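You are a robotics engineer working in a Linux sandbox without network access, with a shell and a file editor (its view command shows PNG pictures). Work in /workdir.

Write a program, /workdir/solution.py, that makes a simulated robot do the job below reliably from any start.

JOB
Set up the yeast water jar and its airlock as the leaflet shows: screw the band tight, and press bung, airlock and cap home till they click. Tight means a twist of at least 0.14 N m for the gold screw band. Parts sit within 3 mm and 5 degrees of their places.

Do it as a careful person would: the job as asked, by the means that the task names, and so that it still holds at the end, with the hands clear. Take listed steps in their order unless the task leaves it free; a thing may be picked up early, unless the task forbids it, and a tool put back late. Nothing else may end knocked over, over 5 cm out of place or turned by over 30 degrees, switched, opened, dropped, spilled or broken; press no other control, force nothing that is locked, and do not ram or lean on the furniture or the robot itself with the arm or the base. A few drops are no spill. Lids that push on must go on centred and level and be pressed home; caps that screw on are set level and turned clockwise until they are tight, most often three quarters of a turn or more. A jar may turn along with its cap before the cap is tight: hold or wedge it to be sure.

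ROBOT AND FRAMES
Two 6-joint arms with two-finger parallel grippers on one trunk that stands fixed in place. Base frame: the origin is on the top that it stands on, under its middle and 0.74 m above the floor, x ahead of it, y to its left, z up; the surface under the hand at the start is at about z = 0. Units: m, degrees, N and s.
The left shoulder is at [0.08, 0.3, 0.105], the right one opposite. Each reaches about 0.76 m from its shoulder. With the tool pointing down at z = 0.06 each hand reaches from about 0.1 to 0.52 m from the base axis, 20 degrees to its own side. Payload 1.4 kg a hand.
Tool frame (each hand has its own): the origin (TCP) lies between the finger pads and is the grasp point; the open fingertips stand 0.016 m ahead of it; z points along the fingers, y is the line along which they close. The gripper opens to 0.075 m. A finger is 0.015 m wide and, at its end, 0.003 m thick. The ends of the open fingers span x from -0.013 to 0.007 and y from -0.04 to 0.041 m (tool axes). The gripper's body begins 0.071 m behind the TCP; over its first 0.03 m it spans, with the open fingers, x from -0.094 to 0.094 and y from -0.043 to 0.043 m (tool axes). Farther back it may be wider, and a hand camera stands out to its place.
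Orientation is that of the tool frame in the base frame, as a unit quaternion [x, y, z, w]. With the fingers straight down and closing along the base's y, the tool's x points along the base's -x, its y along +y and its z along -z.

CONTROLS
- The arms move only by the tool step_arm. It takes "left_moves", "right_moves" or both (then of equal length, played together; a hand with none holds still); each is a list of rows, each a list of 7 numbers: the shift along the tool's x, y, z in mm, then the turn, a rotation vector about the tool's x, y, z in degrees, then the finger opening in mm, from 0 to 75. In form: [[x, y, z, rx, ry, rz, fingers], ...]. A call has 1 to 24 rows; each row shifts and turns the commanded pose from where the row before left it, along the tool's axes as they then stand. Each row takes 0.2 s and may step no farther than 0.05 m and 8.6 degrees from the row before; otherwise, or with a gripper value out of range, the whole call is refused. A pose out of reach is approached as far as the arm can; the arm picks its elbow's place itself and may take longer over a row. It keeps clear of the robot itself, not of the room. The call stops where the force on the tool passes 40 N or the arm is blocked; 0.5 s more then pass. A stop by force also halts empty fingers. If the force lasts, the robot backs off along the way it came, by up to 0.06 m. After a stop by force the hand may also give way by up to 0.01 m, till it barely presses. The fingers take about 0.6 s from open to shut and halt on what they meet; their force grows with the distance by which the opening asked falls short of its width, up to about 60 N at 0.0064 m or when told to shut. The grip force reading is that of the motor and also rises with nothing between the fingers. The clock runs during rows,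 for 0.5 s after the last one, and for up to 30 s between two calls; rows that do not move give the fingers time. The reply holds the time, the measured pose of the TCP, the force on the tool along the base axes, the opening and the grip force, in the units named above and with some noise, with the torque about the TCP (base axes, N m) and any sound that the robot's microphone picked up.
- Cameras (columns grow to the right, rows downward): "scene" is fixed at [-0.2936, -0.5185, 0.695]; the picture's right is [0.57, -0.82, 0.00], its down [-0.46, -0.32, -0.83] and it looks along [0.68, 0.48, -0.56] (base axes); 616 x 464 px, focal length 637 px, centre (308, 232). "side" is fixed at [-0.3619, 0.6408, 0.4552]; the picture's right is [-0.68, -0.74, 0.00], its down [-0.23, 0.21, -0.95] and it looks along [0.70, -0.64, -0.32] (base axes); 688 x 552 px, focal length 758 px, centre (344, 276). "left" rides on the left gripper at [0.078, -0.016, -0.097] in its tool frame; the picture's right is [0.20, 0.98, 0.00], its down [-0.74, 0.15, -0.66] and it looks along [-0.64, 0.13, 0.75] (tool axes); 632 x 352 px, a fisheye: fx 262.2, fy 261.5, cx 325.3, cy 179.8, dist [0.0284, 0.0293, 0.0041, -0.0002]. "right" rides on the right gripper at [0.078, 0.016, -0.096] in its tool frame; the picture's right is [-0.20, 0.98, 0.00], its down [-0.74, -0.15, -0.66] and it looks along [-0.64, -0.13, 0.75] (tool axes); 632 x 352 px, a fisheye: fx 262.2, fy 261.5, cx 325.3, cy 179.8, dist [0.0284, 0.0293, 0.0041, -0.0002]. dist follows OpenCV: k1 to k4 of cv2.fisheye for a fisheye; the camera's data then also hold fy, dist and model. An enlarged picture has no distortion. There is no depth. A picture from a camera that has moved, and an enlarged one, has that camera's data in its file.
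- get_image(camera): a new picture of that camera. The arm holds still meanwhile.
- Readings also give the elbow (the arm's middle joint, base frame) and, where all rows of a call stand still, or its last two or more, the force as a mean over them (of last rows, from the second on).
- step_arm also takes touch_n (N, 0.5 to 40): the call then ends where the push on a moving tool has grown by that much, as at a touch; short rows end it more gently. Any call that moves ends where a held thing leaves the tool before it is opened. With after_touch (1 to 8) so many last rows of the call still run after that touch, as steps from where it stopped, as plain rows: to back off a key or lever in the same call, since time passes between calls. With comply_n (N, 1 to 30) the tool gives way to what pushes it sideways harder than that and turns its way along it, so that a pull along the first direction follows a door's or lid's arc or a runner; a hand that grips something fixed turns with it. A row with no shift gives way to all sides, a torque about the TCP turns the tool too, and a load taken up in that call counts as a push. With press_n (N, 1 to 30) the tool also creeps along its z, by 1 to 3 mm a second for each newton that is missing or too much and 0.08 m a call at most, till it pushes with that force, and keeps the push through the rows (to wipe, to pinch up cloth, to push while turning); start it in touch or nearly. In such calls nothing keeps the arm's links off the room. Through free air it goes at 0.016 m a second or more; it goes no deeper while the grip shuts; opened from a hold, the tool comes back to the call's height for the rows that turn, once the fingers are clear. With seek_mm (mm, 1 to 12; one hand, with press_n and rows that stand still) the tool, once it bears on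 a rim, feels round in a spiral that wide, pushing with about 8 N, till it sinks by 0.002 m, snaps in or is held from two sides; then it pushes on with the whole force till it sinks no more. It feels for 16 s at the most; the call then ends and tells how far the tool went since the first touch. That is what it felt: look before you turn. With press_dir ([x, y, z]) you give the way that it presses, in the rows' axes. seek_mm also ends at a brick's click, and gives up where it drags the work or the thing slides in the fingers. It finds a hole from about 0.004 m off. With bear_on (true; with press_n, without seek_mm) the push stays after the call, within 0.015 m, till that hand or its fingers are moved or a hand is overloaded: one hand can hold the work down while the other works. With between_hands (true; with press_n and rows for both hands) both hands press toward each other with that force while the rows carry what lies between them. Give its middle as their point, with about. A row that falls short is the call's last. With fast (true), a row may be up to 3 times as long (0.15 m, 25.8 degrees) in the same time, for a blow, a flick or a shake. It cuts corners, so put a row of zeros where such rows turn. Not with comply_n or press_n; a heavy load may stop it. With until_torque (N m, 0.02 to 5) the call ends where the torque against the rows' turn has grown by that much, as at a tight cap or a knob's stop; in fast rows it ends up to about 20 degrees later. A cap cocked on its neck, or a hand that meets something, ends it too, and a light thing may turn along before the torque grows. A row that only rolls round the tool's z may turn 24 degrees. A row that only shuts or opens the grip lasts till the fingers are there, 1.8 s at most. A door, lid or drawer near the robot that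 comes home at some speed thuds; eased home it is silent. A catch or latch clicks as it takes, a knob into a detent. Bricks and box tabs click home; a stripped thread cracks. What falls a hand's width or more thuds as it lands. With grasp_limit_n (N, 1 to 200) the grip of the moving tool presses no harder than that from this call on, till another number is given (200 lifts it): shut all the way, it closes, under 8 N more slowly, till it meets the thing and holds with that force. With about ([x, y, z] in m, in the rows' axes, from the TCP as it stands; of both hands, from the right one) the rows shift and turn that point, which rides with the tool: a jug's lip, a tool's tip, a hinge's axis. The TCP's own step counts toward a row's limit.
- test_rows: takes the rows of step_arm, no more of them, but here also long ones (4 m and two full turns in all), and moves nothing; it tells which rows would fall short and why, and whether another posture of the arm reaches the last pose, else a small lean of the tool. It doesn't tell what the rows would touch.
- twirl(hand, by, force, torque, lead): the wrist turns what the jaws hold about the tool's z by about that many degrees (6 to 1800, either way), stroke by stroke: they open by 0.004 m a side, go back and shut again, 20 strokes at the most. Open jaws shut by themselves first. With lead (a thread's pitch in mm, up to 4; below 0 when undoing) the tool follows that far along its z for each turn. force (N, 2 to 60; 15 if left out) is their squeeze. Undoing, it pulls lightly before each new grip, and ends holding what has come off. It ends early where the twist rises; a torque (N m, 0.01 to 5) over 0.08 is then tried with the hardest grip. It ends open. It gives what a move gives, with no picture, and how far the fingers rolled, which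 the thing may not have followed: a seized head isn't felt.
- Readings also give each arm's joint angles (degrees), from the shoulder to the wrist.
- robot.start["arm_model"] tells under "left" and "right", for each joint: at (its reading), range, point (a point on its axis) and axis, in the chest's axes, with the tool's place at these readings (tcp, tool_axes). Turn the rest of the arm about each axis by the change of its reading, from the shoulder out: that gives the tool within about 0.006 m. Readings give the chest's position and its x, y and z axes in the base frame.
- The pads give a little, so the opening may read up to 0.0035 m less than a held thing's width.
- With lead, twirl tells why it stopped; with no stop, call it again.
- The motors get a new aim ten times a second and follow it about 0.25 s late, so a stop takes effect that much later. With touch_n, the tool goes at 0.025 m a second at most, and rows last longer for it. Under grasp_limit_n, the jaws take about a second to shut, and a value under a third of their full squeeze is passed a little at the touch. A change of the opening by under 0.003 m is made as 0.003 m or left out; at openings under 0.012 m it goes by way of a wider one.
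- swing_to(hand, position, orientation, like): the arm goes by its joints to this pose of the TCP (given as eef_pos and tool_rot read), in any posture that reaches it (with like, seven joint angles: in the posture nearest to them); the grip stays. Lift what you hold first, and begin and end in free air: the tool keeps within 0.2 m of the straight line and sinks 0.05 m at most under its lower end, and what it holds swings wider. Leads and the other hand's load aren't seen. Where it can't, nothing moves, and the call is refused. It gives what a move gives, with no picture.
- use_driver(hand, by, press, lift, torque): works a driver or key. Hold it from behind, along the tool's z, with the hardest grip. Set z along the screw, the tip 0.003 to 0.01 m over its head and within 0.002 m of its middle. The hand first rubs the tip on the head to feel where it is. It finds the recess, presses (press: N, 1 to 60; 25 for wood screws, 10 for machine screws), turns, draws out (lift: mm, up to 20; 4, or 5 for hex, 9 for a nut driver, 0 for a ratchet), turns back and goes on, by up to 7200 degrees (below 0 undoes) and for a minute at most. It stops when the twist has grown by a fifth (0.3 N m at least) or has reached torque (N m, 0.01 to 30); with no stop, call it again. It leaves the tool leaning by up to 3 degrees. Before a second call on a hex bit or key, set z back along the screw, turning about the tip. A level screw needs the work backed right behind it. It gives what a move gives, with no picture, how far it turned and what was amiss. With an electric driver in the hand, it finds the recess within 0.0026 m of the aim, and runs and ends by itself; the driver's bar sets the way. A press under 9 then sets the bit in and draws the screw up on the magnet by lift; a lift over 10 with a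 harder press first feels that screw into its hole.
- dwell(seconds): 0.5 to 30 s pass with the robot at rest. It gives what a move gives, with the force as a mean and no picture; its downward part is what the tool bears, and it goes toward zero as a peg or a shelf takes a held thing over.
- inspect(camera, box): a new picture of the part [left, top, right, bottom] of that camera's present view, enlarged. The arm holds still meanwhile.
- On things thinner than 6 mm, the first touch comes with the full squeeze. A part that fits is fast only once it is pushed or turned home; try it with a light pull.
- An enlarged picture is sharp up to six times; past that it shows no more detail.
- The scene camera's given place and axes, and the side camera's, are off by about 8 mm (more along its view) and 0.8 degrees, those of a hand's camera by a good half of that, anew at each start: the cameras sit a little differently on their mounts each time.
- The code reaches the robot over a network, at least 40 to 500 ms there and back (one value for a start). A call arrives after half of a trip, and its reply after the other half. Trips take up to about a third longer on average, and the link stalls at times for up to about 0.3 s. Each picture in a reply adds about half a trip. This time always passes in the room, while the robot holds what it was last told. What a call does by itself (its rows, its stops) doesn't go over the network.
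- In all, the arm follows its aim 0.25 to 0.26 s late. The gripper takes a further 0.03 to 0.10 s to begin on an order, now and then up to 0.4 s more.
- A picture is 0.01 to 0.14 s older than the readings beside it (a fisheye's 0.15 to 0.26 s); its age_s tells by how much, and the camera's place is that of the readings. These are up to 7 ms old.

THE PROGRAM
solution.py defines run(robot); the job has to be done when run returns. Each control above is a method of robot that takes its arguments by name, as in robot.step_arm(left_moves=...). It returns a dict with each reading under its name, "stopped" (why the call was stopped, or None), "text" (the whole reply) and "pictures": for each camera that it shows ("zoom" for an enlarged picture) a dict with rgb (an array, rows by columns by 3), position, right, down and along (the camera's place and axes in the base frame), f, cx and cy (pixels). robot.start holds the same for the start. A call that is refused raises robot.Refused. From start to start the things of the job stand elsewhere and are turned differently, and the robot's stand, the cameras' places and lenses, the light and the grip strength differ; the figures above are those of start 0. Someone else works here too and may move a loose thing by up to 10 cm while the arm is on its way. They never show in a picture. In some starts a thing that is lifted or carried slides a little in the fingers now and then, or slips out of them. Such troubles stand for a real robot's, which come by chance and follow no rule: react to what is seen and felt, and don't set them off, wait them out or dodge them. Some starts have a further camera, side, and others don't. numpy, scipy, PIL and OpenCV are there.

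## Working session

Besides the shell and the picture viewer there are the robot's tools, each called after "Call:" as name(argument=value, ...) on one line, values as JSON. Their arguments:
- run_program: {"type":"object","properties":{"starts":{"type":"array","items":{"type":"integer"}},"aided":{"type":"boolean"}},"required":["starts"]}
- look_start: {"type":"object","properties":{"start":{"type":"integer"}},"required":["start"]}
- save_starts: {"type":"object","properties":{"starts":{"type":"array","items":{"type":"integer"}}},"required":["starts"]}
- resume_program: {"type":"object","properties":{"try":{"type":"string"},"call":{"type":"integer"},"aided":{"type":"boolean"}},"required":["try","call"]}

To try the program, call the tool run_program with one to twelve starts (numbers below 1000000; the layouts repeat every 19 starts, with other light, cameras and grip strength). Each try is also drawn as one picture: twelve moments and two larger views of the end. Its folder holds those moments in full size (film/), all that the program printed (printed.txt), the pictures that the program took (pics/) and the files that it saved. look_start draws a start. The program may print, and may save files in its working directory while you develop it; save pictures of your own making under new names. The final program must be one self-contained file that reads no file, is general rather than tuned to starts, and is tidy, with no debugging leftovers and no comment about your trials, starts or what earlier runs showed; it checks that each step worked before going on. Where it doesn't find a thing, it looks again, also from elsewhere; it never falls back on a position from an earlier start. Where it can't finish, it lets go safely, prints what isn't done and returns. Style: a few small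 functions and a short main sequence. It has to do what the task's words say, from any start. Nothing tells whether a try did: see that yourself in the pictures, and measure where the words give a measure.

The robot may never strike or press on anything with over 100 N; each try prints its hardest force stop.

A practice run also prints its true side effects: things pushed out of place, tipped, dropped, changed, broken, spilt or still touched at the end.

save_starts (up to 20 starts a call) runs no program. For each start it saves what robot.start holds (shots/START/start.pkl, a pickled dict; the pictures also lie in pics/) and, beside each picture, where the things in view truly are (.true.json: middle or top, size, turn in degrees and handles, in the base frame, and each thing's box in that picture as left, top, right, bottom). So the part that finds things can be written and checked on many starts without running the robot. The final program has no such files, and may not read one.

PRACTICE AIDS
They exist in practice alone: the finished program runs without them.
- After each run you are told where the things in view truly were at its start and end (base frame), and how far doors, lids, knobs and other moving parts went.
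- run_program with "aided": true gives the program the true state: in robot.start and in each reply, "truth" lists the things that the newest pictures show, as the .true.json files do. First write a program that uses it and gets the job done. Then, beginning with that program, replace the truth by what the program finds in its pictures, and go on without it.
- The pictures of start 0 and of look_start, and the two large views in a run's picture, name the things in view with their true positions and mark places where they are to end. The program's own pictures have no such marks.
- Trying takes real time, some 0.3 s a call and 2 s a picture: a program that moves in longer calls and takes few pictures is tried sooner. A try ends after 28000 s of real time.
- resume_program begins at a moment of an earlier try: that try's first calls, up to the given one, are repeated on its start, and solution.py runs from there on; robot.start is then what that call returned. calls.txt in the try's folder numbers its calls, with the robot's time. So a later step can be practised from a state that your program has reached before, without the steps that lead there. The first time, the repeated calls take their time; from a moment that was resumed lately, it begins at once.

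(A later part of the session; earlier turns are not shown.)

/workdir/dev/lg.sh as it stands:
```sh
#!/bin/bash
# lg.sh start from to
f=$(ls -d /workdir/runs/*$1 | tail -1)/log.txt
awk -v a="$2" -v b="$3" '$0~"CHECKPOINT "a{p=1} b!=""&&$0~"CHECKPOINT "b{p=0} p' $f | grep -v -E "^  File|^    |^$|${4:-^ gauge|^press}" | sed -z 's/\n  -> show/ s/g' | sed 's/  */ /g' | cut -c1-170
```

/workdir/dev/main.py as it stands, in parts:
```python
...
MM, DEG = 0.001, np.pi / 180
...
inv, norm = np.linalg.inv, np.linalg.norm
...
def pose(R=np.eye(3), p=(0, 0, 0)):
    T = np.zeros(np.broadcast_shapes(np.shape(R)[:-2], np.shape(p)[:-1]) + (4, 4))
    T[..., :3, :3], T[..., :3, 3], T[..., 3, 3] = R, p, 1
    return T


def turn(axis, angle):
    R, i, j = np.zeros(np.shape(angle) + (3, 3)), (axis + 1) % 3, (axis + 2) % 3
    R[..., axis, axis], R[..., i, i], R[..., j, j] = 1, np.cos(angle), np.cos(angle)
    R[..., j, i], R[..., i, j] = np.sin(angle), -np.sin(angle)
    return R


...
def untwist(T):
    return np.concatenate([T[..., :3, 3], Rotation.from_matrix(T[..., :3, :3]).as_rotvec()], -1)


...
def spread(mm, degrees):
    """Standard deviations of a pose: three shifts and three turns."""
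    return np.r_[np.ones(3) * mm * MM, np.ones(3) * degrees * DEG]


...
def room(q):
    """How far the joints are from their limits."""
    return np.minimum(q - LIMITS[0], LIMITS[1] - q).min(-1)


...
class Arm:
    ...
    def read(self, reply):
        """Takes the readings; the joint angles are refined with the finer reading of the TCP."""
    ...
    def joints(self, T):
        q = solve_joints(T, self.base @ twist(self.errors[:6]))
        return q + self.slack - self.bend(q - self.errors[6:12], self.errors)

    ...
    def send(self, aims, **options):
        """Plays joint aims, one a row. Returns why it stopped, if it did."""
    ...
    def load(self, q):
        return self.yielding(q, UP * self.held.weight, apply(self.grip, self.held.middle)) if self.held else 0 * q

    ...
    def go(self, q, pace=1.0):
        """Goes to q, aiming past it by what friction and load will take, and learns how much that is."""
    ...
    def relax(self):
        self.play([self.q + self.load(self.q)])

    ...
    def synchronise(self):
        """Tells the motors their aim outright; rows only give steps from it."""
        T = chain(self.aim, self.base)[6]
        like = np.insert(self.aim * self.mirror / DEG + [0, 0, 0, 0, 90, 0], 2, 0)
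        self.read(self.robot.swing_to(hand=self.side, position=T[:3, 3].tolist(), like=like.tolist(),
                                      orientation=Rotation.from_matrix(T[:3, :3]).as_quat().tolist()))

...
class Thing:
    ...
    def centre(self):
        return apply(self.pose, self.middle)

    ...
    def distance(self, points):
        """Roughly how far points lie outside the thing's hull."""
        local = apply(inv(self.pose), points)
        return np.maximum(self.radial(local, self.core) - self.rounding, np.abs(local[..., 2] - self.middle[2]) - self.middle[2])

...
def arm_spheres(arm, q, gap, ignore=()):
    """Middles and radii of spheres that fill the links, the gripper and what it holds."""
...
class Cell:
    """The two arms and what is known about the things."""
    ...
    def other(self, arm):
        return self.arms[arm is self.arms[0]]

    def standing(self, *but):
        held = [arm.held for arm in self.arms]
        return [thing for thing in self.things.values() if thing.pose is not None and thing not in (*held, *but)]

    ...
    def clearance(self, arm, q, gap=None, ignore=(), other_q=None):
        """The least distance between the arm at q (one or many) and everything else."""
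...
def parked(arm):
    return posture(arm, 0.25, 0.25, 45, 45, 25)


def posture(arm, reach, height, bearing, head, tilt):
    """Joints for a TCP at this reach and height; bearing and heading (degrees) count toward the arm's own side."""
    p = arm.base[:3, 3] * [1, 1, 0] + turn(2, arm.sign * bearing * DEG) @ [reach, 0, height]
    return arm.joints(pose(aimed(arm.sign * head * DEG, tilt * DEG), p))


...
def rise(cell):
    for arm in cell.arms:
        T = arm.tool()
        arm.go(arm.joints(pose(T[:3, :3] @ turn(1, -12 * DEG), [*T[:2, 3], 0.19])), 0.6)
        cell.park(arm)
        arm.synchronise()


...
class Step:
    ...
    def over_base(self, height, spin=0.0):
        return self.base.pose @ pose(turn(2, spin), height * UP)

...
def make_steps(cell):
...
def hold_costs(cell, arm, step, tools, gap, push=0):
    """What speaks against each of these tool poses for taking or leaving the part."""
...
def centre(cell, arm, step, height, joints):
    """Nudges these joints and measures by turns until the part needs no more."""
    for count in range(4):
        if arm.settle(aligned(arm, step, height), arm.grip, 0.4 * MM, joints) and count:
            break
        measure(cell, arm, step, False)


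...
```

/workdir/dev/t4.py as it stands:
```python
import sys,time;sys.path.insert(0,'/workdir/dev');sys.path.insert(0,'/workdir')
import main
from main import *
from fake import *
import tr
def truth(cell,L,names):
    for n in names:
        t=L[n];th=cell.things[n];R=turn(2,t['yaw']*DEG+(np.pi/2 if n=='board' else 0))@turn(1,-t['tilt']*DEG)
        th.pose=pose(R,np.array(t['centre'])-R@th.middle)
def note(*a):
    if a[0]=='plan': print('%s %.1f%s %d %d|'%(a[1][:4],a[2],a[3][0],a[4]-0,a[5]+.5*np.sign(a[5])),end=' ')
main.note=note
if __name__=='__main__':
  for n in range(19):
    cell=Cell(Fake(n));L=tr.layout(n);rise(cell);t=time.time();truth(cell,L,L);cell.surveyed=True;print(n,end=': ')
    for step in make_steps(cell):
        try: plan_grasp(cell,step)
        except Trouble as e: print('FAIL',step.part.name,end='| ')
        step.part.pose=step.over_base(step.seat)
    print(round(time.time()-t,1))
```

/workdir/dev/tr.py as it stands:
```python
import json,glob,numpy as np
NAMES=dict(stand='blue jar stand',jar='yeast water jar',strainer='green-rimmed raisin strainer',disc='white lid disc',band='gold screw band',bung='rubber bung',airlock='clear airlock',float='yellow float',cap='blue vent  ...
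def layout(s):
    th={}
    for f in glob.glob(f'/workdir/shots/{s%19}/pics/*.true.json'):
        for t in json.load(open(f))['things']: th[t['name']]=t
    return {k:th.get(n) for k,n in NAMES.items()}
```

View /workdir/runs/027_start135/show11.jpg

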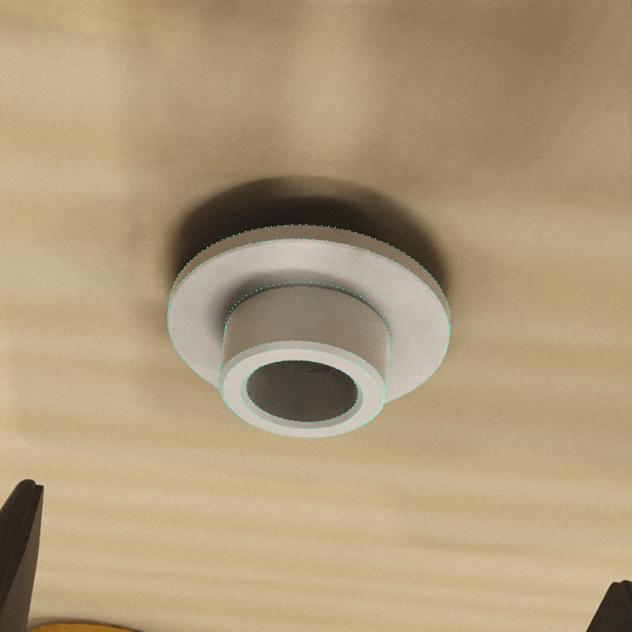

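```bash
cd /workdir; cat > dev/nud.py <<'E'
import pickle,glob,sys,numpy as np
sys.path.insert(0,'/workdir/dev')
from main import *
np.set_printoptions(linewidth=200,suppress=True,precision=2)
D=[]
for f in sorted(glob.glob(f'/workdir/runs/{sys.argv[1]}*/sent.pkl')):
    S=pickle.load(open(f,'rb'))
    for k,s in enumerate(S):
        if s['by'][1]=='nudge' and not s['stop'] and len(s['aims'])==3:
            rest=s['aims'][-1];step=rest-s['q0']-s['load'];kick=s['aims'][-2]-rest
            D.append((step/DEG,kick/DEG,(s['q']-s['q0'])/DEG,s['q0']/DEG))
step,kick,got,q=map(np.array,zip(*D));print(len(D))
for j in range(6):
    print('joint',j)
    s,k,g=step[:,j],kick[:,j],got[:,j]
    m=k==0;print('  none n=%d rms %.2f'%(m.sum(),np.sqrt((g[m]**2).mean())))
    for sign in(-1,1):
      for a,b in[(.04,.15),(.15,.3),(.3,.6),(.6,1.2),(1.2,2.5),(2.5,20)]:
        m=(s*sign>a)&(s*sign<=b)&(k!=0)
        if m.sum()>3:
            o=(g[m]-s[m])*sign;print('  %+d %.2f-%.2f n=%3d kick %.2f±%.2f over med %.2f  p10 %.2f p90 %.2f stuck %.2f'%(sign,a,b,m.sum(),np.abs(k[m]).mean(),np.abs(k[m]).std(),np.median(o),*np.percentile(o,[10,90]),(np.abs(g[m])<.03).mean()))
E
python3 dev/nud.py 027
```

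```text
3289
joint 0
  none n=2994 rms 0.07
  -1 0.04-0.15 n= 53 kick 1.00±0.26 over med -0.01  p10 -0.10 p90 0.19 stuck 0.15
  -1 0.15-0.30 n= 49 kick 1.09±0.29 over med 0.02  p10 -0.19 p90 0.29 stuck 0.04
  -1 0.30-0.60 n= 32 kick 1.04±0.27 over med -0.03  p10 -0.16 p90 0.17 stuck 0.00
  -1 0.60-1.20 n= 21 kick 1.29±0.40 over med -0.26  p10 -0.96 p90 0.10 stuck 0.05
  +1 0.04-0.15 n= 50 kick 1.01±0.26 over med 0.01  p10 -0.13 p90 0.18 stuck 0.20
  +1 0.15-0.30 n= 44 kick 1.18±0.31 over med 0.02  p10 -0.18 p90 0.23 stuck 0.09
  +1 0.30-0.60 n= 40 kick 1.22±0.33 over med -0.04  p10 -0.33 p90 0.22 stuck 0.03
  +1 0.60-1.20 n=  5 kick 0.98±0.41 over med -0.12  p10 -0.38 p90 0.18 stuck 0.00
joint 1
  none n=1361 rms 0.24
  -1 0.04-0.15 n=210 kick 2.40±0.68 over med 0.02  p10 -0.10 p90 0.29 stuck 0.23
  -1 0.15-0.30 n=275 kick 2.52±0.66 over med -0.03  p10 -0.21 p90 0.39 stuck 0.17
  -1 0.30-0.60 n=206 kick 2.30±0.66 over med -0.05  p10 -0.39 p90 0.41 stuck 0.08
  -1 0.60-1.20 n=134 kick 2.32±0.66 over med -0.05  p10 -0.63 p90 0.59 stuck 0.04
  -1 1.20-2.50 n= 37 kick 2.28±0.79 over med -0.07  p10 -0.93 p90 0.52 stuck 0.00
  +1 0.04-0.15 n=211 kick 1.99±0.60 over med 0.02  p10 -0.10 p90 0.39 stuck 0.27
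  +1 0.15-0.30 n=268 kick 1.97±0.52 over med -0.00  p10 -0.22 p90 0.36 stuck 0.16
  +1 0.30-0.60 n=347 kick 2.03±0.59 over med 0.01  p10 -0.38 p90 0.60 stuck 0.07
  +1 0.60-1.20 n=200 kick 2.09±0.76 over med -0.11  p10 -0.65 p90 0.42 stuck 0.05
  +1 1.20-2.50 n= 35 kick 2.48±0.96 over med -0.30  p10 -1.26 p90 0.27 stuck 0.03
joint 2
  none n=2936 rms 0.18
  -1 0.15-0.30 n=  5 kick 1.53±0.15 over med -0.08  p10 -0.18 p90 0.08 stuck 0.40
  -1 0.30-0.60 n=  7 kick 2.45±0.63 over med 0.00  p10 -0.45 p90 0.32 stuck 0.14
  -1 0.60-1.20 n= 10 kick 2.22±0.64 over med -0.41  p10 -0.61 p90 0.27 stuck 0.20
  -1 1.20-2.50 n= 46 kick 2.58±0.56 over med -1.27  p10 -2.19 p90 -0.08 stuck 0.13
  -1 2.50-20.00 n= 16 kick 2.46±0.70 over med -0.95  p10 -1.89 p90 0.24 stuck 0.00
  +1 0.30-0.60 n=  5 kick 1.45±0.22 over med -0.01  p10 -0.33 p90 0.20 stuck 0.00
  +1 0.60-1.20 n= 17 kick 1.75±0.48 over med -0.13  p10 -0.72 p90 0.29 stuck 0.06
  +1 1.20-2.50 n=160 kick 1.90±0.69 over med -0.17  p10 -1.15 p90 0.43 stuck 0.04
  +1 2.50-20.00 n= 79 kick 1.80±0.68 over med -0.06  p10 -1.29 p90 0.51 stuck 0.00
joint 3
  none n=393 rms 0.28
  -1 0.04-0.15 n=493 kick 2.23±0.62 over med 0.03  p10 -0.13 p90 0.32 stuck 0.24
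  -1 0.15-0.30 n=462 kick 2.17±0.60 over med 0.00  p10 -0.23 p90 0.31 stuck 0.16
  -1 0.30-0.60 n=329 kick 2.05±0.61 over med -0.05  p10 -0.33 p90 0.30 stuck 0.09
  -1 0.60-1.20 n=113 kick 2.03±0.66 over med -0.16  p10 -0.56 p90 0.21 stuck 0.00
  -1 1.20-2.50 n=132 kick 2.13±0.52 over med -0.27  p10 -0.69 p90 0.22 stuck 0.00
  -1 2.50-20.00 n= 63 kick 1.94±0.56 over med -0.28  p10 -0.85 p90 0.73 stuck 0.00
  +1 0.04-0.15 n=458 kick 1.64±0.73 over med 0.05  p10 -0.10 p90 0.36 stuck 0.23
  +1 0.15-0.30 n=389 kick 1.71±0.77 over med -0.00  p10 -0.20 p90 0.36 stuck 0.20
  +1 0.30-0.60 n=204 kick 1.66±0.77 over med -0.01  p10 -0.37 p90 0.40 stuck 0.09
  +1 0.60-1.20 n= 88 kick 2.18±0.83 over med -0.50  p10 -0.86 p90 0.31 stuck 0.16
  +1 1.20-2.50 n=106 kick 2.75±0.54 over med -1.43  p10 -2.35 p90 -0.51 stuck 0.28
  +1 2.50-20.00 n= 53 kick 2.81±0.50 over med -3.12  p10 -5.88 p90 -0.73 stuck 0.08
joint 4
  none n=968 rms 0.06
  -1 0.04-0.15 n=564 kick 1.76±0.44 over med 0.04  p10 -0.09 p90 0.22 stuck 0.23
  -1 0.15-0.30 n=353 kick 1.78±0.43 over med 0.00  p10 -0.18 p90 0.15 stuck 0.11
  -1 0.30-0.60 n=173 kick 1.87±0.44 over med -0.03  p10 -0.32 p90 0.17 stuck 0.06
  -1 0.60-1.20 n= 63 kick 1.72±0.46 over med -0.11  p10 -0.61 p90 0.13 stuck 0.02
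  -1 1.20-2.50 n= 12 kick 1.78±0.45 over med -0.13  p10 -0.38 p90 0.23 stuck 0.00
  +1 0.04-0.15 n=608 kick 1.67±0.48 over med 0.03  p10 -0.10 p90 0.23 stuck 0.25
  +1 0.15-0.30 n=285 kick 1.58±0.41 over med 0.01  p10 -0.16 p90 0.22 stuck 0.08
  +1 0.30-0.60 n=184 kick 1.55±0.47 over med -0.03  p10 -0.28 p90 0.21 stuck 0.03
  +1 0.60-1.20 n= 63 kick 1.56±0.43 over med -0.08  p10 -0.35 p90 0.19 stuck 0.00
  +1 1.20-2.50 n= 12 kick 1.94±0.39 over med -0.06  p10 -1.33 p90 0.26 stuck 0.08
joint 5
  none n=1178 rms 0.11
  -1 0.04-0.15 n=511 kick 1.39±0.43 over med 0.03  p10 -0.07 p90 0.22 stuck 0.23
  -1 0.15-0.30 n=255 kick 1.43±0.54 over med -0.02  p10 -0.22 p90 0.20 stuck 0.14
  -1 0.30-0.60 n=199 kick 1.42±0.72 over med 0.04  p10 -0.37 p90 0.32 stuck 0.07
  -1 0.60-1.20 n=178 kick 1.80±0.71 over med -0.61  p10 -1.10 p90 0.16 stuck 0.21
  -1 1.20-2.50 n= 58 kick 2.23±0.42 over med -1.23  p10 -1.69 p90 -0.44 stuck 0.19
  +1 0.04-0.15 n=505 kick 1.45±0.33 over med 0.05  p10 -0.07 p90 0.22 stuck 0.20
  +1 0.15-0.30 n=256 kick 1.46±0.34 over med 0.01  p10 -0.15 p90 0.18 stuck 0.07
  +1 0.30-0.60 n=115 kick 1.60±0.37 over med -0.07  p10 -0.27 p90 0.16 stuck 0.03
  +1 0.60-1.20 n= 27 kick 1.43±0.30 over med -0.12  p10 -0.36 p90 0.13 stuck 0.04
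```

```bash
cd /workdir; cp solution.py dev/wrapper.py; cat > solution.py <<'E'
import sys;sys.path.insert(0,'/workdir/dev')
from main import *
np.set_printoptions(linewidth=200,suppress=True,precision=2)
def run(robot):
    cell=Cell(robot);rise(cell);arm=cell.arms[0];L=open('log.txt','w')
    for P in [(0.38,0.22,-20,-20,25),(0.25,0.2,10,10,25)]:
        arm.go(posture(arm,*P));arm.relax()
        t=arm.reply['time_s'];q=arm.q.copy();arm.synchronise();print('sync',arm.reply['time_s']-t,(arm.q-q)/DEG,arm.reply['text'][:60].replace('\n','|'),file=L)
        q0=arm.q.copy();a=q0.copy()
        for d in [.2]*13+[-.2]*22:
            a=a+d*DEG;arm.send([a]);print('%.1f'%((a-q0)[0]/DEG),(arm.q-q0)/DEG,file=L)
        q=arm.q.copy();arm.read(robot.dwell(seconds=3));print('dwell',(arm.q-q)/DEG,file=L)
        q=arm.q.copy();arm.synchronise();print('sync',(arm.q-q)/DEG,file=L)
        q=arm.q.copy();arm.relax();print('relax',(arm.q-q)/DEG,file=L)
    L.close()
E
```

```text
(no output)
```

Call:
run_program(starts=[134,135], aided=true)

```text
start 134: the program ran to its end; ended at 84 s after 88 calls; force stops 0; side effects: none; picture: runs/028_start134/film.png
truly, at the start (base frame, m): blue jar stand middle [0.357, 0.101, 0.032], turned 108.0 degrees; yeast water jar middle [0.49, 0.179, 0.075], turned -169.0 degrees; green-rimmed raisin strainer middle [0.225, 0.218, 0.027], turned -116.0 degrees; white lid disc middle [0.321, 0.251, 0.022], turned 177.0 degrees; yellow float middle [0.175, 0.042, 0.012], turned -90.0 degrees; gold screw band middle [0.505, 0.3, 0.022], turned -50.0 degrees; rubber bung middle [0.229, -0.094, 0.024], turned 87.0 degrees; clear airlock middle [0.44, -0.038, 0.031], turned -11.0 degrees; blue vent cap middle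 [0.367, -0.177, 0.018], turned 69.0 degrees; airlock rest middle [0.41, -0.095, 0.023], turned -90.0 degrees; airlock board middle [0.37, 0.07, 0.006], turned -90.0 degrees; airlock leaflet middle [0.65, -0.155, 0.133], turned -90.0 degrees; napkin middle [0.548, -0.566, 0.026], its own corners [[0.475, -0.494, 0.001], [0.531, -0.618, 0.001], [0.5, -0.659, 0.01], [0.69, -0.5, 0.003]], 23% lying open; dark trug handle middle [0.425, 0.69, 0.008], turned -90.0 degrees; trug middle [0.593, 0.683, 0.065], turned -94.0 degrees
truly, at the end (base frame, m): blue jar stand middle [0.357, 0.101, 0.032], turned 108.0 degrees; yeast water jar middle [0.49, 0.179, 0.075], turned -169.0 degrees; green-rimmed raisin strainer middle [0.225, 0.218, 0.027], turned -116.0 degrees; white lid disc middle [0.321, 0.251, 0.022], turned 177.0 degrees; yellow float middle [0.175, 0.042, 0.012], turned -90.0 degrees; gold screw band middle [0.505, 0.3, 0.022], turned -50.0 degrees; rubber bung middle [0.229, -0.094, 0.024], turned 87.0 degrees; clear airlock middle [0.44, -0.038, 0.031], turned -11.0 degrees; blue vent cap middle [0.367, -0.177, 0.018], turned 69.0 degrees; airlock board middle [0.37, 0.07, 0.006], turned -90.0 degrees; napkin middle [0.548, -0.566, 0.026], its own corners [[0.475, -0.494, 0.001], [0.531, -0.618, 0.001], [0.5, -0.659, 0.01], [0.69, -0.5, 0.003]], 23% lying open; dark trug handle middle [0.425, 0.69, 0.008], turned -90.0 degrees

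start 135: the program ran to its end; ended at 85 s after 88 calls; force stops 0; side effects: none; picture: runs/028_start135/film.png
truly, at the start (base frame, m): blue jar stand middle [0.437, 0.035, 0.032], turned 19.0 degrees; yeast water jar middle [0.467, 0.388, 0.075], turned 8.0 degrees; green-rimmed raisin strainer middle [0.302, 0.061, 0.027], turned -119.0 degrees; white lid disc middle [0.31, 0.33, 0.022], turned -90.0 degrees; yellow float middle [0.247, -0.244, 0.03], turned -159.0 degrees; gold screw band middle [0.505, 0.256, 0.022], turned 34.0 degrees; rubber bung middle [0.285, -0.046, 0.024], turned -170.0 degrees; clear airlock middle [0.502, -0.164, 0.031], turned -75.0 degrees; blue vent cap middle [0.374, -0.171, 0.018], turned 0.0 degrees; airlock rest middle [0.41, -0.095, 0.023], turned -90.0 degrees; airlock board middle [0.37, 0.07, 0.006], turned -90.0 degrees; airlock leaflet middle [0.645, -0.17, 0.133], turned -90.0 degrees; napkin middle [0.548, -0.566, 0.026], its own corners [[0.475, -0.494, 0.001], [0.531, -0.618, 0.001], [0.5, -0.659, 0.01], [0.69, -0.5, 0.003]], 23% lying open; dark trug handle middle [0.425, 0.69, 0.008], turned -90.0 degrees
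truly, at the end (base frame, m): blue jar stand middle [0.437, 0.035, 0.032], turned 19.0 degrees; yeast water jar middle [0.467, 0.388, 0.075], turned 8.0 degrees; green-rimmed raisin strainer middle [0.302, 0.061, 0.027], turned -119.0 degrees; white lid disc middle [0.31, 0.33, 0.022], turned -90.0 degrees; yellow float middle [0.247, -0.244, 0.03], turned -159.0 degrees; gold screw band middle [0.505, 0.256, 0.022], turned 34.0 degrees; rubber bung middle [0.285, -0.046, 0.024], turned -170.0 degrees; clear airlock middle [0.502, -0.164, 0.031], turned -75.0 degrees; blue vent cap middle [0.374, -0.171, 0.018], turned 0.0 degrees; airlock board middle [0.37, 0.07, 0.006], turned -90.0 degrees; napkin middle [0.548, -0.566, 0.026], its own corners [[0.475, -0.494, 0.001], [0.531, -0.618, 0.001], [0.5, -0.659, 0.01], [0.69, -0.5, 0.003]], 23% lying open; dark trug handle middle [0.425, 0.69, 0.008], turned -90.0 degrees
```

```bash
cd /workdir; cp dev/wrapper.py solution.py; paste runs/028_start134/log.txt runs/028_start135/log.txt | sed 's/  */ /g' | expand -t 48 | cut -c1-140
```

```text
sync 0.6999999999999993 [-0.21 -0. 0. 0. 0. -0. ] time_s: 15.2|left_eef_pos: [0.4203, 0.1666, 0.2247]|left_too                              
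0.2 [ 0.09 -0.02 0.03 0.04 0. -0. ]             0.2 [ 0.12 -0.01 0.08 -0.02 -0.01 0. ]
0.4 [ 0.18 -0.01 0.03 0.04 0.01 -0. ]           0.4 [ 0.17 -0.02 0.08 -0.01 0.01 -0. ]
0.6 [0.27 0.06 0.02 0.05 0.11 0.1 ]             0.6 [ 0.21 -0.03 0.15 -0.03 0.1 0.2 ]
0.8 [0.34 0.07 0.32 0.04 0.12 0.19]             0.8 [ 0.44 -0.01 0.19 -0. 0.23 0.39]
1.0 [0.66 0.1 0.31 0.21 0.22 0.3 ]              1.0 [0.55 0.01 0.74 0. 0.28 0.51]
1.2 [0.96 0.11 0.53 0.33 0.52 0.3 ]             1.2 [0.81 0.04 0.85 0.28 0.49 0.7 ]
1.4 [1.03 0.3 0.7 0.51 0.73 0.69]               1.4 [1.07 0.17 0.86 0.48 0.81 0.9 ]
1.6 [1.48 0.49 1.09 0.8 0.91 1. ]               1.6 [1.19 0.55 1.02 0.65 0.9 1.1 ]
1.8 [1.55 0.63 1.2 0.78 1.12 0.99]              1.8 [1.3 0.86 1.07 1. 0.9 1.2 ]
2.0 [1.59 1.04 1.21 1.19 1.31 1.3 ]             2.0 [1.39 0.85 1.34 0.97 1.1 1.3 ]
2.2 [1.63 1.05 1.62 1.29 1.53 1.39]             2.2 [1.61 1.14 1.53 1.37 1.2 1.6 ]
2.4 [1.95 1.73 1.81 1.89 1.62 1.59]             2.4 [1.87 1.32 1.77 1.63 1.51 1.9 ]
2.6 [2.28 1.7 1.91 2.01 1.91 1.7 ]              2.6 [2.07 1.35 2.33 1.66 1.61 2.1 ]
2.4 [2.24 1.7 1.92 2.02 1.93 1.69]              2.4 [2.1 1.49 2.49 1.79 1.7 2.1 ]
2.2 [2.19 1.7 1.91 2.01 1.9 1.7 ]               2.2 [2.09 1.49 2.48 1.79 1.7 2.1 ]
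2.0 [2.05 1.73 1.89 1.97 1.82 1.69]             2.0 [1.96 1.52 2.43 1.78 1.62 2. ]
1.8 [1.97 1.71 1.87 1.96 1.81 1.7 ]             1.8 [1.88 1.56 2.33 1.86 1.61 2. ]
1.6 [1.98 1.71 1.87 1.96 1.81 1.6 ]             1.6 [1.78 1.53 2.25 1.9 1.61 2. ]
1.4 [1.96 1.66 1.85 1.98 1.82 1.6 ]             1.4 [1.71 1.55 1.96 1.89 1.49 1.9 ]
1.2 [1.74 1.64 1.84 1.92 1.73 1.59]             1.2 [1.6 1.49 1.94 1.81 1.5 1.8 ]
1.0 [1.54 1.61 1.84 1.74 1.72 1.59]             1.0 [1.18 1.49 1.87 1.84 1.31 1.5 ]
0.8 [1.39 1.59 1.8 1.7 1.7 1.6 ]                0.8 [1.15 1.5 1.55 1.82 1.32 1.29]
0.6 [0.99 1.6 1.79 1.29 1.4 1.4 ]               0.6 [0.91 1.51 1.36 1.72 1.09 1.1 ]
0.4 [1. 1.53 1.79 1.13 1.4 1.4 ]                0.4 [0.69 1.51 1.15 1.5 0.9 0.8 ]
0.2 [0.5 1.5 1.6 0.8 0.9 0.8]                   0.2 [0.59 1.52 0.52 1.48 0.81 0.6 ]
0.0 [0.39 1.5 1.08 0.68 0.8 0.7 ]               0.0 [0.39 1.46 0.51 1.13 0.7 0.5 ]
-0.2 [0.22 1.39 0.94 0.55 0.69 0.7 ]            -0.2 [ 0.29 1.46 -0.02 1.01 0.6 0.3 ]
-0.4 [0.06 1.27 0.92 0.45 0.32 0.3 ]            -0.4 [ 0.09 1.45 -0.11 0.82 0.4 0.1 ]
-0.6 [0.08 0.89 0.68 0.38 0.31 0.2 ]            -0.6 [-0.28 0.83 -0.14 0.31 -0.01 -0.1 ]
-0.8 [-0.2 0.64 0.59 0.14 0.2 0.1 ]             -0.8 [-0.5 0.83 -0.24 0.2 -0.2 -0.3 ]
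-1.0 [-0.42 0.52 -0.06 -0.17 0.01 -0. ]         -1.0 [-0.5 0.67 -0.24 -0.02 -0.2 -0.3 ]
-1.2 [-0.73 0.37 -0.4 -0.38 -0.29 -0.4 ]        -1.2 [-0.94 0.34 -0.34 -0.4 -0.58 -0.5 ]
-1.4 [-0.88 -0.08 -0.4 -0.61 -0.51 -0.4 ]       -1.4 [-0.96 -0.02 -0.42 -0.81 -0.57 -0.51]
-1.6 [-1.04 -0.1 -0.61 -0.61 -0.68 -0.8 ]       -1.6 [-1.22 -0.14 -0.64 -0.92 -0.99 -1. ]
-1.8 [-1.34 -0.15 -1.21 -0.68 -0.98 -0.9 ]      -1.8 [-1.41 -0.18 -0.83 -0.98 -1.2 -1.3 ]
dwell [-0.05 -0.06 -0.07 0.01 -0.12 0.01]       dwell [-0.04 -0.07 -0.08 -0. 0.02 -0.1 ]
sync [-0.01 0. -0.01 -0.02 0. -0. ]             sync [-0. -0.01 -0.01 -0. -0. 0. ]
relax [0.09 0.08 0.01 0.02 0. 0.1 ]             relax [ 0.08 0.02 0.21 -0.11 0.17 0.11]
sync 0.7999999999999972 [ 0. -0.01 0. 0.01 -0. 0. ] time_s: 51.4|left_eef_pos: [0.3082, 0.3452, 0.2029]|left_too                            
0.2 [ 0.01 0.01 0.01 -0. -0.01 0. ]             0.2 [ 0.01 0. 0.01 0.01 -0.01 0. ]
0.4 [ 0.2 0.07 0.05 -0.02 0.1 -0. ]             0.4 [-0.08 0. 0.08 -0.02 -0.11 -0.1 ]
0.6 [0.51 0.12 0.03 0.01 0.2 0.2 ]              0.6 [ 0.03 0.02 0.11 -0. -0.02 0.01]
0.8 [0.53 0.13 0.05 0.02 0.18 0.21]             0.8 [0.45 0.05 0.16 0.01 0.17 0.31]
1.0 [0.6 0.24 0.47 0.12 0.2 0.2 ]               1.0 [0.47 0.42 0.41 0.2 0.22 0.39]
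1.2 [0.68 0.31 0.54 0.23 0.41 0.2 ]             1.2 [0.81 0.51 0.42 0.41 0.49 0.6 ]
1.4 [0.68 0.84 0.54 0.7 0.42 0.2 ]              1.4 [0.82 0.72 0.54 0.61 0.58 0.7 ]
1.6 [1.4 0.93 0.72 0.9 0.9 0.9 ]                1.6 [1.11 1.14 0.71 0.87 0.79 0.9 ]
1.8 [1.39 0.9 1.04 0.94 1.11 1.1 ]              1.8 [1.35 1.2 0.77 1.18 1.06 1.11]
2.0 [1.4 1.33 1.16 1.13 1.1 1.1 ]               2.0 [1.41 1.29 1.2 1.21 1.09 1.2 ]
2.2 [1.72 1.46 1.46 1.3 1.48 1.1 ]              2.2 [2. 1.5 1.31 1.5 1.6 1.6 ]
2.4 [1.82 1.65 1.64 1.38 1.59 1.5 ]             2.4 [1.99 1.72 1.44 1.72 1.7 1.7 ]
2.6 [2.16 2.04 1.73 1.59 1.93 1.79]             2.6 [2.22 1.71 2.11 1.8 1.89 1.9 ]
2.4 [2.19 2.08 1.74 1.75 1.91 1.9 ]             2.4 [2.17 1.99 2.14 1.94 1.92 1.99]
2.2 [2.24 2.03 1.75 1.72 1.97 1.91]             2.2 [2.1 1.97 2.12 1.95 1.9 2. ]
2.0 [2.04 2.04 1.76 1.72 1.87 1.81]             2.0 [2.04 1.99 2.08 1.99 1.88 2.01]
1.8 [1.94 2.04 1.76 1.72 1.87 1.81]             1.8 [2.08 2.01 2.02 2.01 1.92 2. ]
1.6 [1.9 2.04 1.75 1.71 1.8 1.8 ]               1.6 [1.93 2.02 2.02 1.9 1.88 2.01]
1.4 [1.68 2.04 1.74 1.7 1.81 1.8 ]              1.4 [1.8 2.01 1.99 1.88 1.8 1.9 ]
1.2 [1.31 2. 1.72 1.72 1.69 1.6 ]               1.2 [1.51 2. 1.95 1.94 1.7 1.6 ]
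1.0 [1.22 1.77 1.75 1.58 1.59 1.5 ]             1.0 [1.4 1.98 1.91 1.92 1.7 1.5 ]
0.8 [1.22 1.74 1.72 1.57 1.59 1.5 ]             0.8 [1.15 1.83 1.83 1.81 1.46 1.31]
0.6 [1.19 1.74 1.65 1.51 1.6 1.5 ]              0.6 [0.67 1.5 1.69 1.58 1.02 0.99]
0.4 [0.9 1.51 1.35 1.34 1.4 1.4 ]               0.4 [0.69 1.27 1.52 1.25 1.01 0.9 ]
0.2 [0.49 1.08 1.31 1.02 1.01 0.8 ]             0.2 [0.41 1.29 1.22 1.12 0.8 0.7 ]
0.0 [0.4 0.75 1.17 0.92 0.9 0.8 ]               0.0 [0.42 0.6 1.11 0.71 0.69 0.6 ]
-0.2 [-0.01 0.6 0.86 0.75 0.51 0.4 ]            -0.2 [0.39 0.53 0.82 0.59 0.71 0.6 ]
-0.4 [-0.01 0.56 0.57 0.6 0.4 0.3 ]             -0.4 [0.07 0.49 0.6 0.51 0.36 0.21]
-0.6 [-0.4 0.44 0.54 0.2 0.1 0.2 ]              -0.6 [-0.32 0.45 0.39 0.45 0.01 -0. ]
-0.8 [-0.39 0.02 0.35 0.12 -0. -0.1 ]           -0.8 [-0.49 -0.09 0.32 0.01 -0.11 -0.2 ]
-1.0 [-0.51 -0.03 -0.11 -0.08 -0.2 -0.2 ]       -1.0 [-0.7 -0.22 0.07 -0.11 -0.4 -0.4 ]
-1.2 [-0.55 -0.27 -0.45 -0.38 -0.26 -0.21]      -1.2 [-0.82 -0.6 0.03 -0.47 -0.49 -0.5 ]
-1.4 [-1.11 -0.45 -0.53 -0.57 -0.69 -0.7 ]      -1.4 [-1.08 -0.6 -0.19 -0.49 -0.82 -0.6 ]
-1.6 [-1.3 -0.47 -0.76 -0.59 -1. -0.9 ]         -1.6 [-1.29 -0.78 -0.31 -0.72 -0.9 -0.9 ]
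-1.8 [-1.39 -1.06 -0.78 -0.92 -1.01 -0.9 ]      -1.8 [-1.43 -0.91 -0.8 -0.8 -0.88 -1.01]
dwell [-0.06 -0.08 -0.07 -0.1 0.04 -0.01]       dwell [ 0.05 -0. -0.11 -0. -0.03 0.01]
sync [-0. -0.01 -0.01 0. -0. 0. ]               sync [-0. -0.01 -0.02 -0.01 0. -0. ]
relax [ 0.13 0.07 -0. 0.03 0.08 0.01]           relax [ 0.09 -0.01 0.1 0.01 0.11 -0. ]
```

```bash
cd /workdir; cat dev/fake.py; ls cp | grep 151; cat > dev/cpl.py <<'E'
import sys,pickle,glob;sys.path.insert(0,'/workdir/dev')
import main
from main import *
np.set_printoptions(linewidth=200,suppress=True,precision=1)
def cp(start,k):
    fs=sorted(glob.glob(f'/workdir/cp/{start}_*.pkl'),key=lambda f:float(f.split('_')[-1][:-4]))
    d,_,n=pickle.load(open(fs[k],'rb'));cell=Cell.__new__(Cell);cell.__dict__.update(d);return cell
E
cd dev; python3 - <<'E'
from cpl import *
cell=cp(151,6);step=make_steps(cell)[6];print(untwist(cell.float.pose)/spread(1,1),cell.float.pose[:3,2],cell.float.centre()*1e3,cell.board.pose[:3,3]*1e3)
for arm in cell.arms:
  for tilt in step.tilts:
    grip=step.grip(tilt,step.grip_heights[0]);T=cell.float.pose@pose(turn(2,step.spins))@inv(grip)
    q=arm.joints(T);ok=room(q)>1.5*DEG
    if ok.any():
        c=cell.clearance(arm,q[ok],40*MM,(cell.float,),parked(cell.other(arm)));k=c.argmax()
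        if c[k]>-.008:print(arm.side,round(tilt/DEG),ok.sum(),round(c[k]*1e3,1),q[ok][k]/DEG,np.isfinite(hold_costs(cell,arm,step,T,40*MM)).sum(),np.isfinite(hold_costs(cell,arm,step,step.over_base(step.release,step.spins)@inv(grip),32*MM)).sum())
arm=cell.arms[1]
for q in np.array([[-24.2,-38.65,143.9,59.3,-21.9,-47],[-22.4,-37.8,145.6,56.2,-21.2,-45.2],[-20.6,-37,147.4,53.1,-20.6,-43.3],[-17.9,-35.8,150,48.5,-19.5,-40.5]])*DEG:
    points,radii=arm_spheres(arm,q,.044);own=(norm(points[11:,None]-points[None,:5],axis=-1)-radii[:5])-radii[11:,None];i=np.unravel_index(own.argmin(),own.shape);print(own.min()*1e3,i,len(own))
E
```

```text
"""an ideal robot without pictures, to shake out plain bugs"""
import pickle,numpy as np,main
from main import *
class Fake:
    class Refused(Exception): pass
    def __init__(s,n):
        s.start=pickle.load(open(f'/workdir/shots/{n%19}/start.pkl','rb'));s.r=dict(s.start);s.a={k:Arm(s,k) for k in ('left','right')};s.T={k:chain(a.q,a.base)[6] for k,a in s.a.items()};s.t=0
    def rep(s):
        for k,a in s.a.items():
            q=solve_joints(s.T[k],a.base);s.r[k+'_joint angles']=np.insert(q*a.mirror/DEG+[0,0,0,0,90,0],2,0);s.r[k+'_eef_pos']=s.T[k][:3,3]
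        return dict(s.r,stopped=None,text='',time_s=s.t)
    def step_arm(s,left_moves=(),right_moves=(),**k):
        for sd,m in (('left',left_moves),('right',right_moves)):
            for r in m:
                assert norm(r[:3])<=50 and norm(r[3:6])<=8.6,r
                s.T[sd]=s.T[sd]@twist(np.array(r[:6])*spread(1,1));s.t+=.2;s.r[sd+'_finger_gap']=r[6]/1e3
        s.t+=.7;return s.rep()
    def swing_to(s,**k): return s.rep()
151_1149.40.pkl
151_1251.90.pkl
151_1449.60.pkl
151_263.40.pkl
151_336.90.pkl
151_433.60.pkl
151_499.60.pkl
[ 144.7   19.6   16.1  127.3   12.8 -125.9] [-1.  -0.1 -0. ] [127.3  17.7  15.9] [318.8  22.4   0.5]
left -90 15 -5.0 [-60.4 -20.7 165.8 -12.2  16.7 -77.3] 0 0
left -85 15 -6.3 [-63.6 -22.9 173.3 -25.3  10.8 -81.5] 0 0
right -90 17 -4.7 [ 59.5  -5.2 153.3 -10.  -25.8  62.9] 0 0
right -85 17 -6.3 [ 60.6  -6.4 161.5 -25.6 -22.9  67.5] 0 0
right -80 16 -7.7 [ 60.9   7.3 172.9 -64.7 -21.6  74.6] 0 0
1.4934339420210745 (np.int64(169), np.int64(1)) 170
0.944207860949009 (np.int64(169), np.int64(1)) 170
0.24279234412703798 (np.int64(169), np.int64(1)) 170
0.4097709884377382 (np.int64(169), np.int64(1)) 170
```

```bash
cd /workdir/dev; cat >> cpl.py <<'E'
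def why(cell,arm,q,gap,ignore=()):
    points,radii=arm_spheres(arm,q,gap,ignore);root,rr,points,radii=points[:5],radii[:5],points[7:],radii[7:];x,y,z=points.T
    g={'table':z,'trunk':np.hypot(x+.03,y)-.08,**{t.name:t.distance(points) for t in cell.standing(*ignore)}}
    g={k:((v-radii).min()*1e3,(v-radii).argmin()) for k,v in g.items()}
    g['own']=(((norm(points[4:,None]-root,axis=-1)-rr).min(-1)-radii[4:]).min()*1e3,0)
    return ' '.join('%s %.0f(%d)'%(k,*v) for k,v in sorted(g.items(),key=lambda e:e[1])[:3])
E
python3 - <<'E'
from cpl import *
import tr
cell=cp(151,6);step=make_steps(cell)[6];L=tr.layout(18);print(L['float']);print(cell.searching)
for tag in ('est','true'):
 if tag=='true':
    t=L['float'];R=turn(2,t['yaw']*DEG)@turn(1,-t['tilt']*DEG);cell.float.pose=pose(R,np.array(t['centre'])-R@cell.float.middle);print(R[:,2])
 for arm in cell.arms:
  for tilt in step.tilts:
    grip=step.grip(tilt,step.grip_heights[0]);T=cell.float.pose@pose(turn(2,step.spins))@inv(grip)
    q=arm.joints(T);ok=room(q)>1.5*DEG
    if ok.any():
        c=cell.clearance(arm,q[ok],40*MM,(cell.float,),parked(cell.other(arm)));k=c.argmax()
        if c[k]>-.03:print(tag,arm.side,round(tilt/DEG),ok.sum(),round(c[k]*1e3,1),q[ok][k]/DEG,np.isfinite(hold_costs(cell,arm,step,T,40*MM)).sum(),np.isfinite(hold_costs(cell,arm,step,step.over_base(step.release,step.spins)@inv(grip),32*MM)).sum(),why(cell,arm,q[ok][k],.04,(cell.float,)))
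E
grep -B3 -A3 "spot float" ../runs/027_start151/log.txt | head -8; ls ../runs/027_start151/pics | tail -4; grep -n "inspect" ../runs/027_start151/calls.txt | tail -2
```

```text
{'name': 'yellow float', 'centre': [0.129, 0.014, 0.012], 'size': [0.024, 0.024, 0.035], 'yaw': 95.0, 'tilt': 89, 'foot_top_z': [-0.003, 0.027]}
False
est left -90 15 -5.0 [-60.4 -20.7 165.8 -12.2  16.7 -77.3] 0 0 table -5(11) trunk 1(173) board 2(59)
est left -85 15 -6.3 [-63.6 -22.9 173.3 -25.3  10.8 -81.5] 0 0 table -6(11) trunk -4(173) board 3(59)
est left -80 13 -18.9 [-70.4 -27.2 168.6 -11.9  -0.6 -84.5] 0 0 trunk -19(173) table -5(11) board 7(59)
est left -75 13 -28.6 [-76.2 -28.7 169.2 -11.2 -10.  -88.2] 0 0 trunk -29(173) table -6(11) board 11(59)
est left 90 14 -29.0 [-93.4 -25.3 168.6 -12.5  -8.1  80.4] 0 14 trunk -29(107) table -5(6) board 29(11)
est right -90 17 -4.7 [ 59.5  -5.2 153.3 -10.  -25.8  62.9] 0 0 table -5(10) trunk -2(173) board 1(42)
est right -85 17 -6.3 [ 60.6  -6.4 161.5 -25.6 -22.9  67.5] 0 0 trunk -6(173) table -6(10) board 0(58)
est right -80 16 -7.7 [ 60.9   7.3 172.9 -64.7 -21.6  74.6] 0 0 table -8(10) trunk -8(173) board -6(122)
est right -75 15 -21.8 [ 66.8  -5.  171.3 -47.  -10.1  74.9] 0 0 trunk -22(173) table -7(10) board -1(58)
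est right 90 14 -27.0 [ 83.  -13.9 168.6 -28.2 -10.  -98.5] 0 14 trunk -27(106) table -6(7) board 19(168)
[ 0.1 -1.   0. ]
true left 65 6 -2.8 [-83.2  44.8  74.3  84.2 -12.   -6.4] 0 18 board -3(5) table 0(6) trunk 7(0)
true left 70 12 -2.7 [-83.4  39.5  80.6  78.  -12.2  -5.6] 0 17 board -3(5) trunk 1(0) table 1(6)
true left 75 15 -3.4 [-76.4  35.6  84.5  73.9   3.4   6.8] 0 16 board -3(11) table 3(7) stand 23(143)
true left 80 18 -3.6 [-81.2  29.4  92.3  66.   -6.8  -0.4] 0 15 board -4(7) table 4(6) trunk 8(0)
true left 85 20 -1.8 [-83.9  24.6  98.7  59.6 -12.3  -3.1] 0 15 trunk -2(1) board -1(5) table 2(6)
true left 90 22 -2.5 [-72.1  22.6 100.7  57.7  11.8   9.9] 0 14 board -2(7) table 2(11) stand 15(143)
true right -90 21 -2.4 [ 73.6  26.2  95.9  62.9 -11.4 -22.6] 0 0 board -2(10) table 2(6) stand 15(134)
true right -85 23 -2.3 [ 72.6  21.8 101.4  57.2 -13.2 -22.6] 0 0 board -2(22) table 2(10) stand 16(138)
true right -80 24 -2.7 [ 71.5  17.6 106.8  51.5 -15.1 -22.5] 0 0 board -3(22) table 2(10) stand 16(138)
true right -75 25 -3.1 [ 70.4  13.5 112.1  45.8 -17.1 -22.3] 0 0 board -3(22) table 2(10) stand 17(138)
true right -70 25 -3.5 [ 69.2   9.5 117.4  39.9 -19.1 -22. ] 0 0 board -3(22) table 2(10) stand 18(134)
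true right -65 26 -1.9 [ 82.2  -1.7 131.3  23.6   5.  -17.1] 0 0 board -2(8) table 1(11) trunk 6(2)
true right -60 27 -2.0 [ 81.3  -5.5 136.6  17.4   3.1 -18.2] 0 0 board -2(8) table 1(11) trunk 11(148)
true right -55 27 -2.1 [ 80.2  -9.1 141.7  11.    1.  -19.2] 0 0 board -2(8) table 1(11) trunk 9(148)
true right -50 27 -2.1 [ 78.9 -12.2 146.8   4.4  -1.4 -20.1] 0 1 board -2(8) table 1(11) trunk 9(148)
true right -45 27 -2.1 [ 77.5 -14.9 151.7  -2.5  -4.1 -20.9] 0 0 board -2(8) table 1(11) trunk 9(148)
true right -40 26 -11.4 [ 68.  -13.9 152.8  -5.2 -20.3 -18.4] 0 0 board -11(173) table 1(173) stand 32(82)
true right -35 25 -20.7 [ 86.5 -16.1 166.7 -29.9   9.5 -29.7] 0 0 board -21(173) trunk -17(107) table -11(173)
true right -30 21 -19.5 [ 44.6  14.2 147.8 -20.5 -67.6   8.7] 0 0 table -19(173) board -17(173) stand -13(114)
spot jar [446.  54.] [0.53]
spot strainer [154. 214.] [0.78 0.29 0.23]
spot cap [ 302. -242.] [0.75 0.33 0.45]
spot float [126.  38.] [0.34 0.43 0.3 ]
spot float [130.  -2.] [0.39 0.68 0.28]
spot bung [ 222. -114.] [0.61 0.41 0.28]
spot airlock [ 434. -274.] [0.19 0.52 0.15]
spot disc [254. 282.] [0.84 0.28 0.39]
990_zoom.json
990_zoom.png
996_zoom.json
996_zoom.png
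966:966 1852.8 s inspect
971:971 1866.6 s inspect
```

```bash
cd /workdir; python3 - <<'E'
import cv2,numpy as np
ims=[cv2.imread('runs/027_start151/pics/'+n) for n in('990_zoom.png','996_zoom.png','000_scene.png')]
cv2.imwrite('/tmp/m.png',np.hstack([cv2.resize(i,(int(i.shape[1]*480/i.shape[0]),480)) for i in ims]))
E
cd dev; timeout 500 python3 t5.py 18 1 5 16
```

```text
18: ov70|air 7 r80 o54 h52 a0|ov154|air 3 l40 o54 h67 a0|ov102|cap 4 l40 |ov102|17 330
1: ov69|air 12 l-55 o44 h65 a-2|ov104|air 3 l40 o54 h67 a0|ov101|cap 4 l35 |ov87|18 346
5: ov73|air 14 r90 o44 h38 a-2|air 7 r75 o54 h52 a0|air 10 r90 o44 h38 a-2|air 7 r75 o54 h52 a0|ov158|air 3 l40 o54 h67 a0|ov106|cap 4 r40 |ov113|25 358
16: ov95|air 6 r60 o54 h52 a0|ov162|air 3 l40 o54 h67 a0|ov114|cap 4 l40 |ov114|10 339
```

View /tmp/m.png

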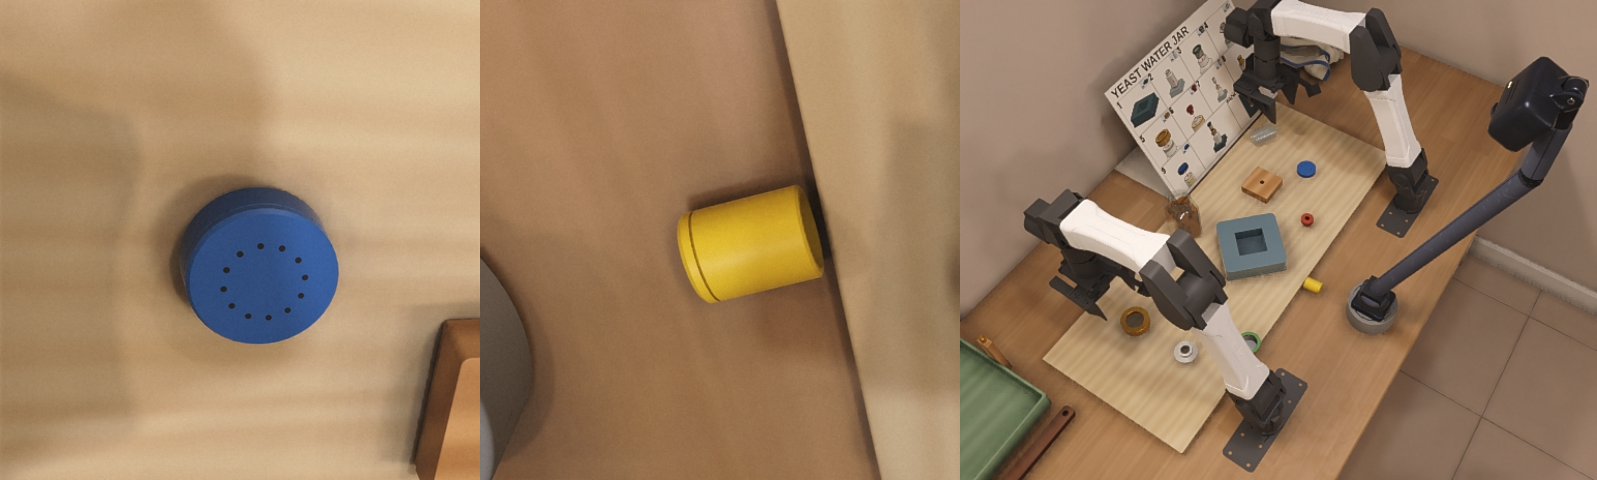

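```bash
cd /workdir; bash dev/lg.sh 147 jar disc | grep -B1 check; python3 - <<'E'
import cv2,numpy as np,re
t=open('runs/027_start147/log.txt').read()
n=re.findall(r'show(\d+)\ncheck (?:jar|strainer)',t)
cv2.imwrite('/tmp/m.png',np.vstack([cv2.imread(f'runs/027_start147/show{k}.jpg') for k in n]))
E
cd dev; python3 - <<'E'
from cpl import *
import tr
for s in (134,135,136,137,138,139,140,142,144,147,150,151):
    cell=cp(s,0);L=tr.layout(s)
    for n in('airlock','float'):
        t=L[n];R=turn(2,t['yaw']*DEG)@turn(1,-t['tilt']*DEG)
        if t['tilt']>20:print(s,n,t['yaw'],t['tilt'],R[:,2].round(2),cell.things[n].pose[:3,2].round(2),(cell.things[n].centre()-t['centre'])*1e3)
E
```

```text
 refine [0.51 0.75] on base [-0.2 0.88 14.3 0.28 0.31 0.07] s04
check jar [0.9 1.8 0.42] True True
--
 refine [0.68 0.62 0.55] on base [ -0.47 -0.15 100.23 -0.18 0.11 42.66] s11
check strainer [ 0.49 -2.37 0.21] True True
134 airlock -11.0 90 [-1.   0.2  0. ] [-1.   0.2 -0. ] [ 4.5 -0.2 -3.3]
134 float -90.0 90 [-0.  1.  0.] [-1. -0.  0.] [-2.6  3.8  4. ]
135 airlock -75.0 90 [-0.3  1.   0. ] [-0.2  1.   0. ] [-7.7  3.2 -0.3]
136 airlock -15.0 90 [-1.   0.3  0. ] [-0.3 -1.   0. ] [ 1.7 -5.7 -3.5]
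137 airlock 69.0 90 [-0.4 -0.9  0. ] [-0.4 -0.9  0. ] [ -9.8 -13.7  -1.6]
138 airlock -99.0 90 [0.2 1.  0. ] [ 0.2  1.  -0. ] [-9.4 -3.9 -0.8]
138 float 88.0 90 [-0. -1.  0.] [-1.   0.1  0. ] [-10.4  -0.3   3.7]
139 airlock -15.0 90 [-1.   0.3  0. ] [-1.   0.2  0. ] [-3.6  4.9 -1.7]
140 airlock 103.0 90 [ 0.2 -1.   0. ] [ 0.3 -1.  -0. ] [ 4.3 11.5  0.6]
142 airlock -142.0 90 [0.8 0.6 0. ] [0.8 0.6 0. ] [-5.4 -2.8 -2.3]
144 airlock 37.0 90 [-0.8 -0.6  0. ] [-0.8 -0.6 -0. ] [-5.4 -6.6 -3.1]
147 airlock -173.0 90 [1.  0.1 0. ] [1.  0.1 0. ] [-6.1 -9.5 -3.7]
150 airlock 10.0 44 [-0.7 -0.1  0.7] [-0.   0.7  0.7] [8.8 0.5 1. ]
151 airlock -117.0 90 [0.5 0.9 0. ] [ 0.5  0.9 -0. ] [ 2.1 -2.6 -4.8]
151 float 95.0 89 [ 0.1 -1.   0. ] [-1.  -0.1  0. ] [-0.4 -1.1  3.5]
```

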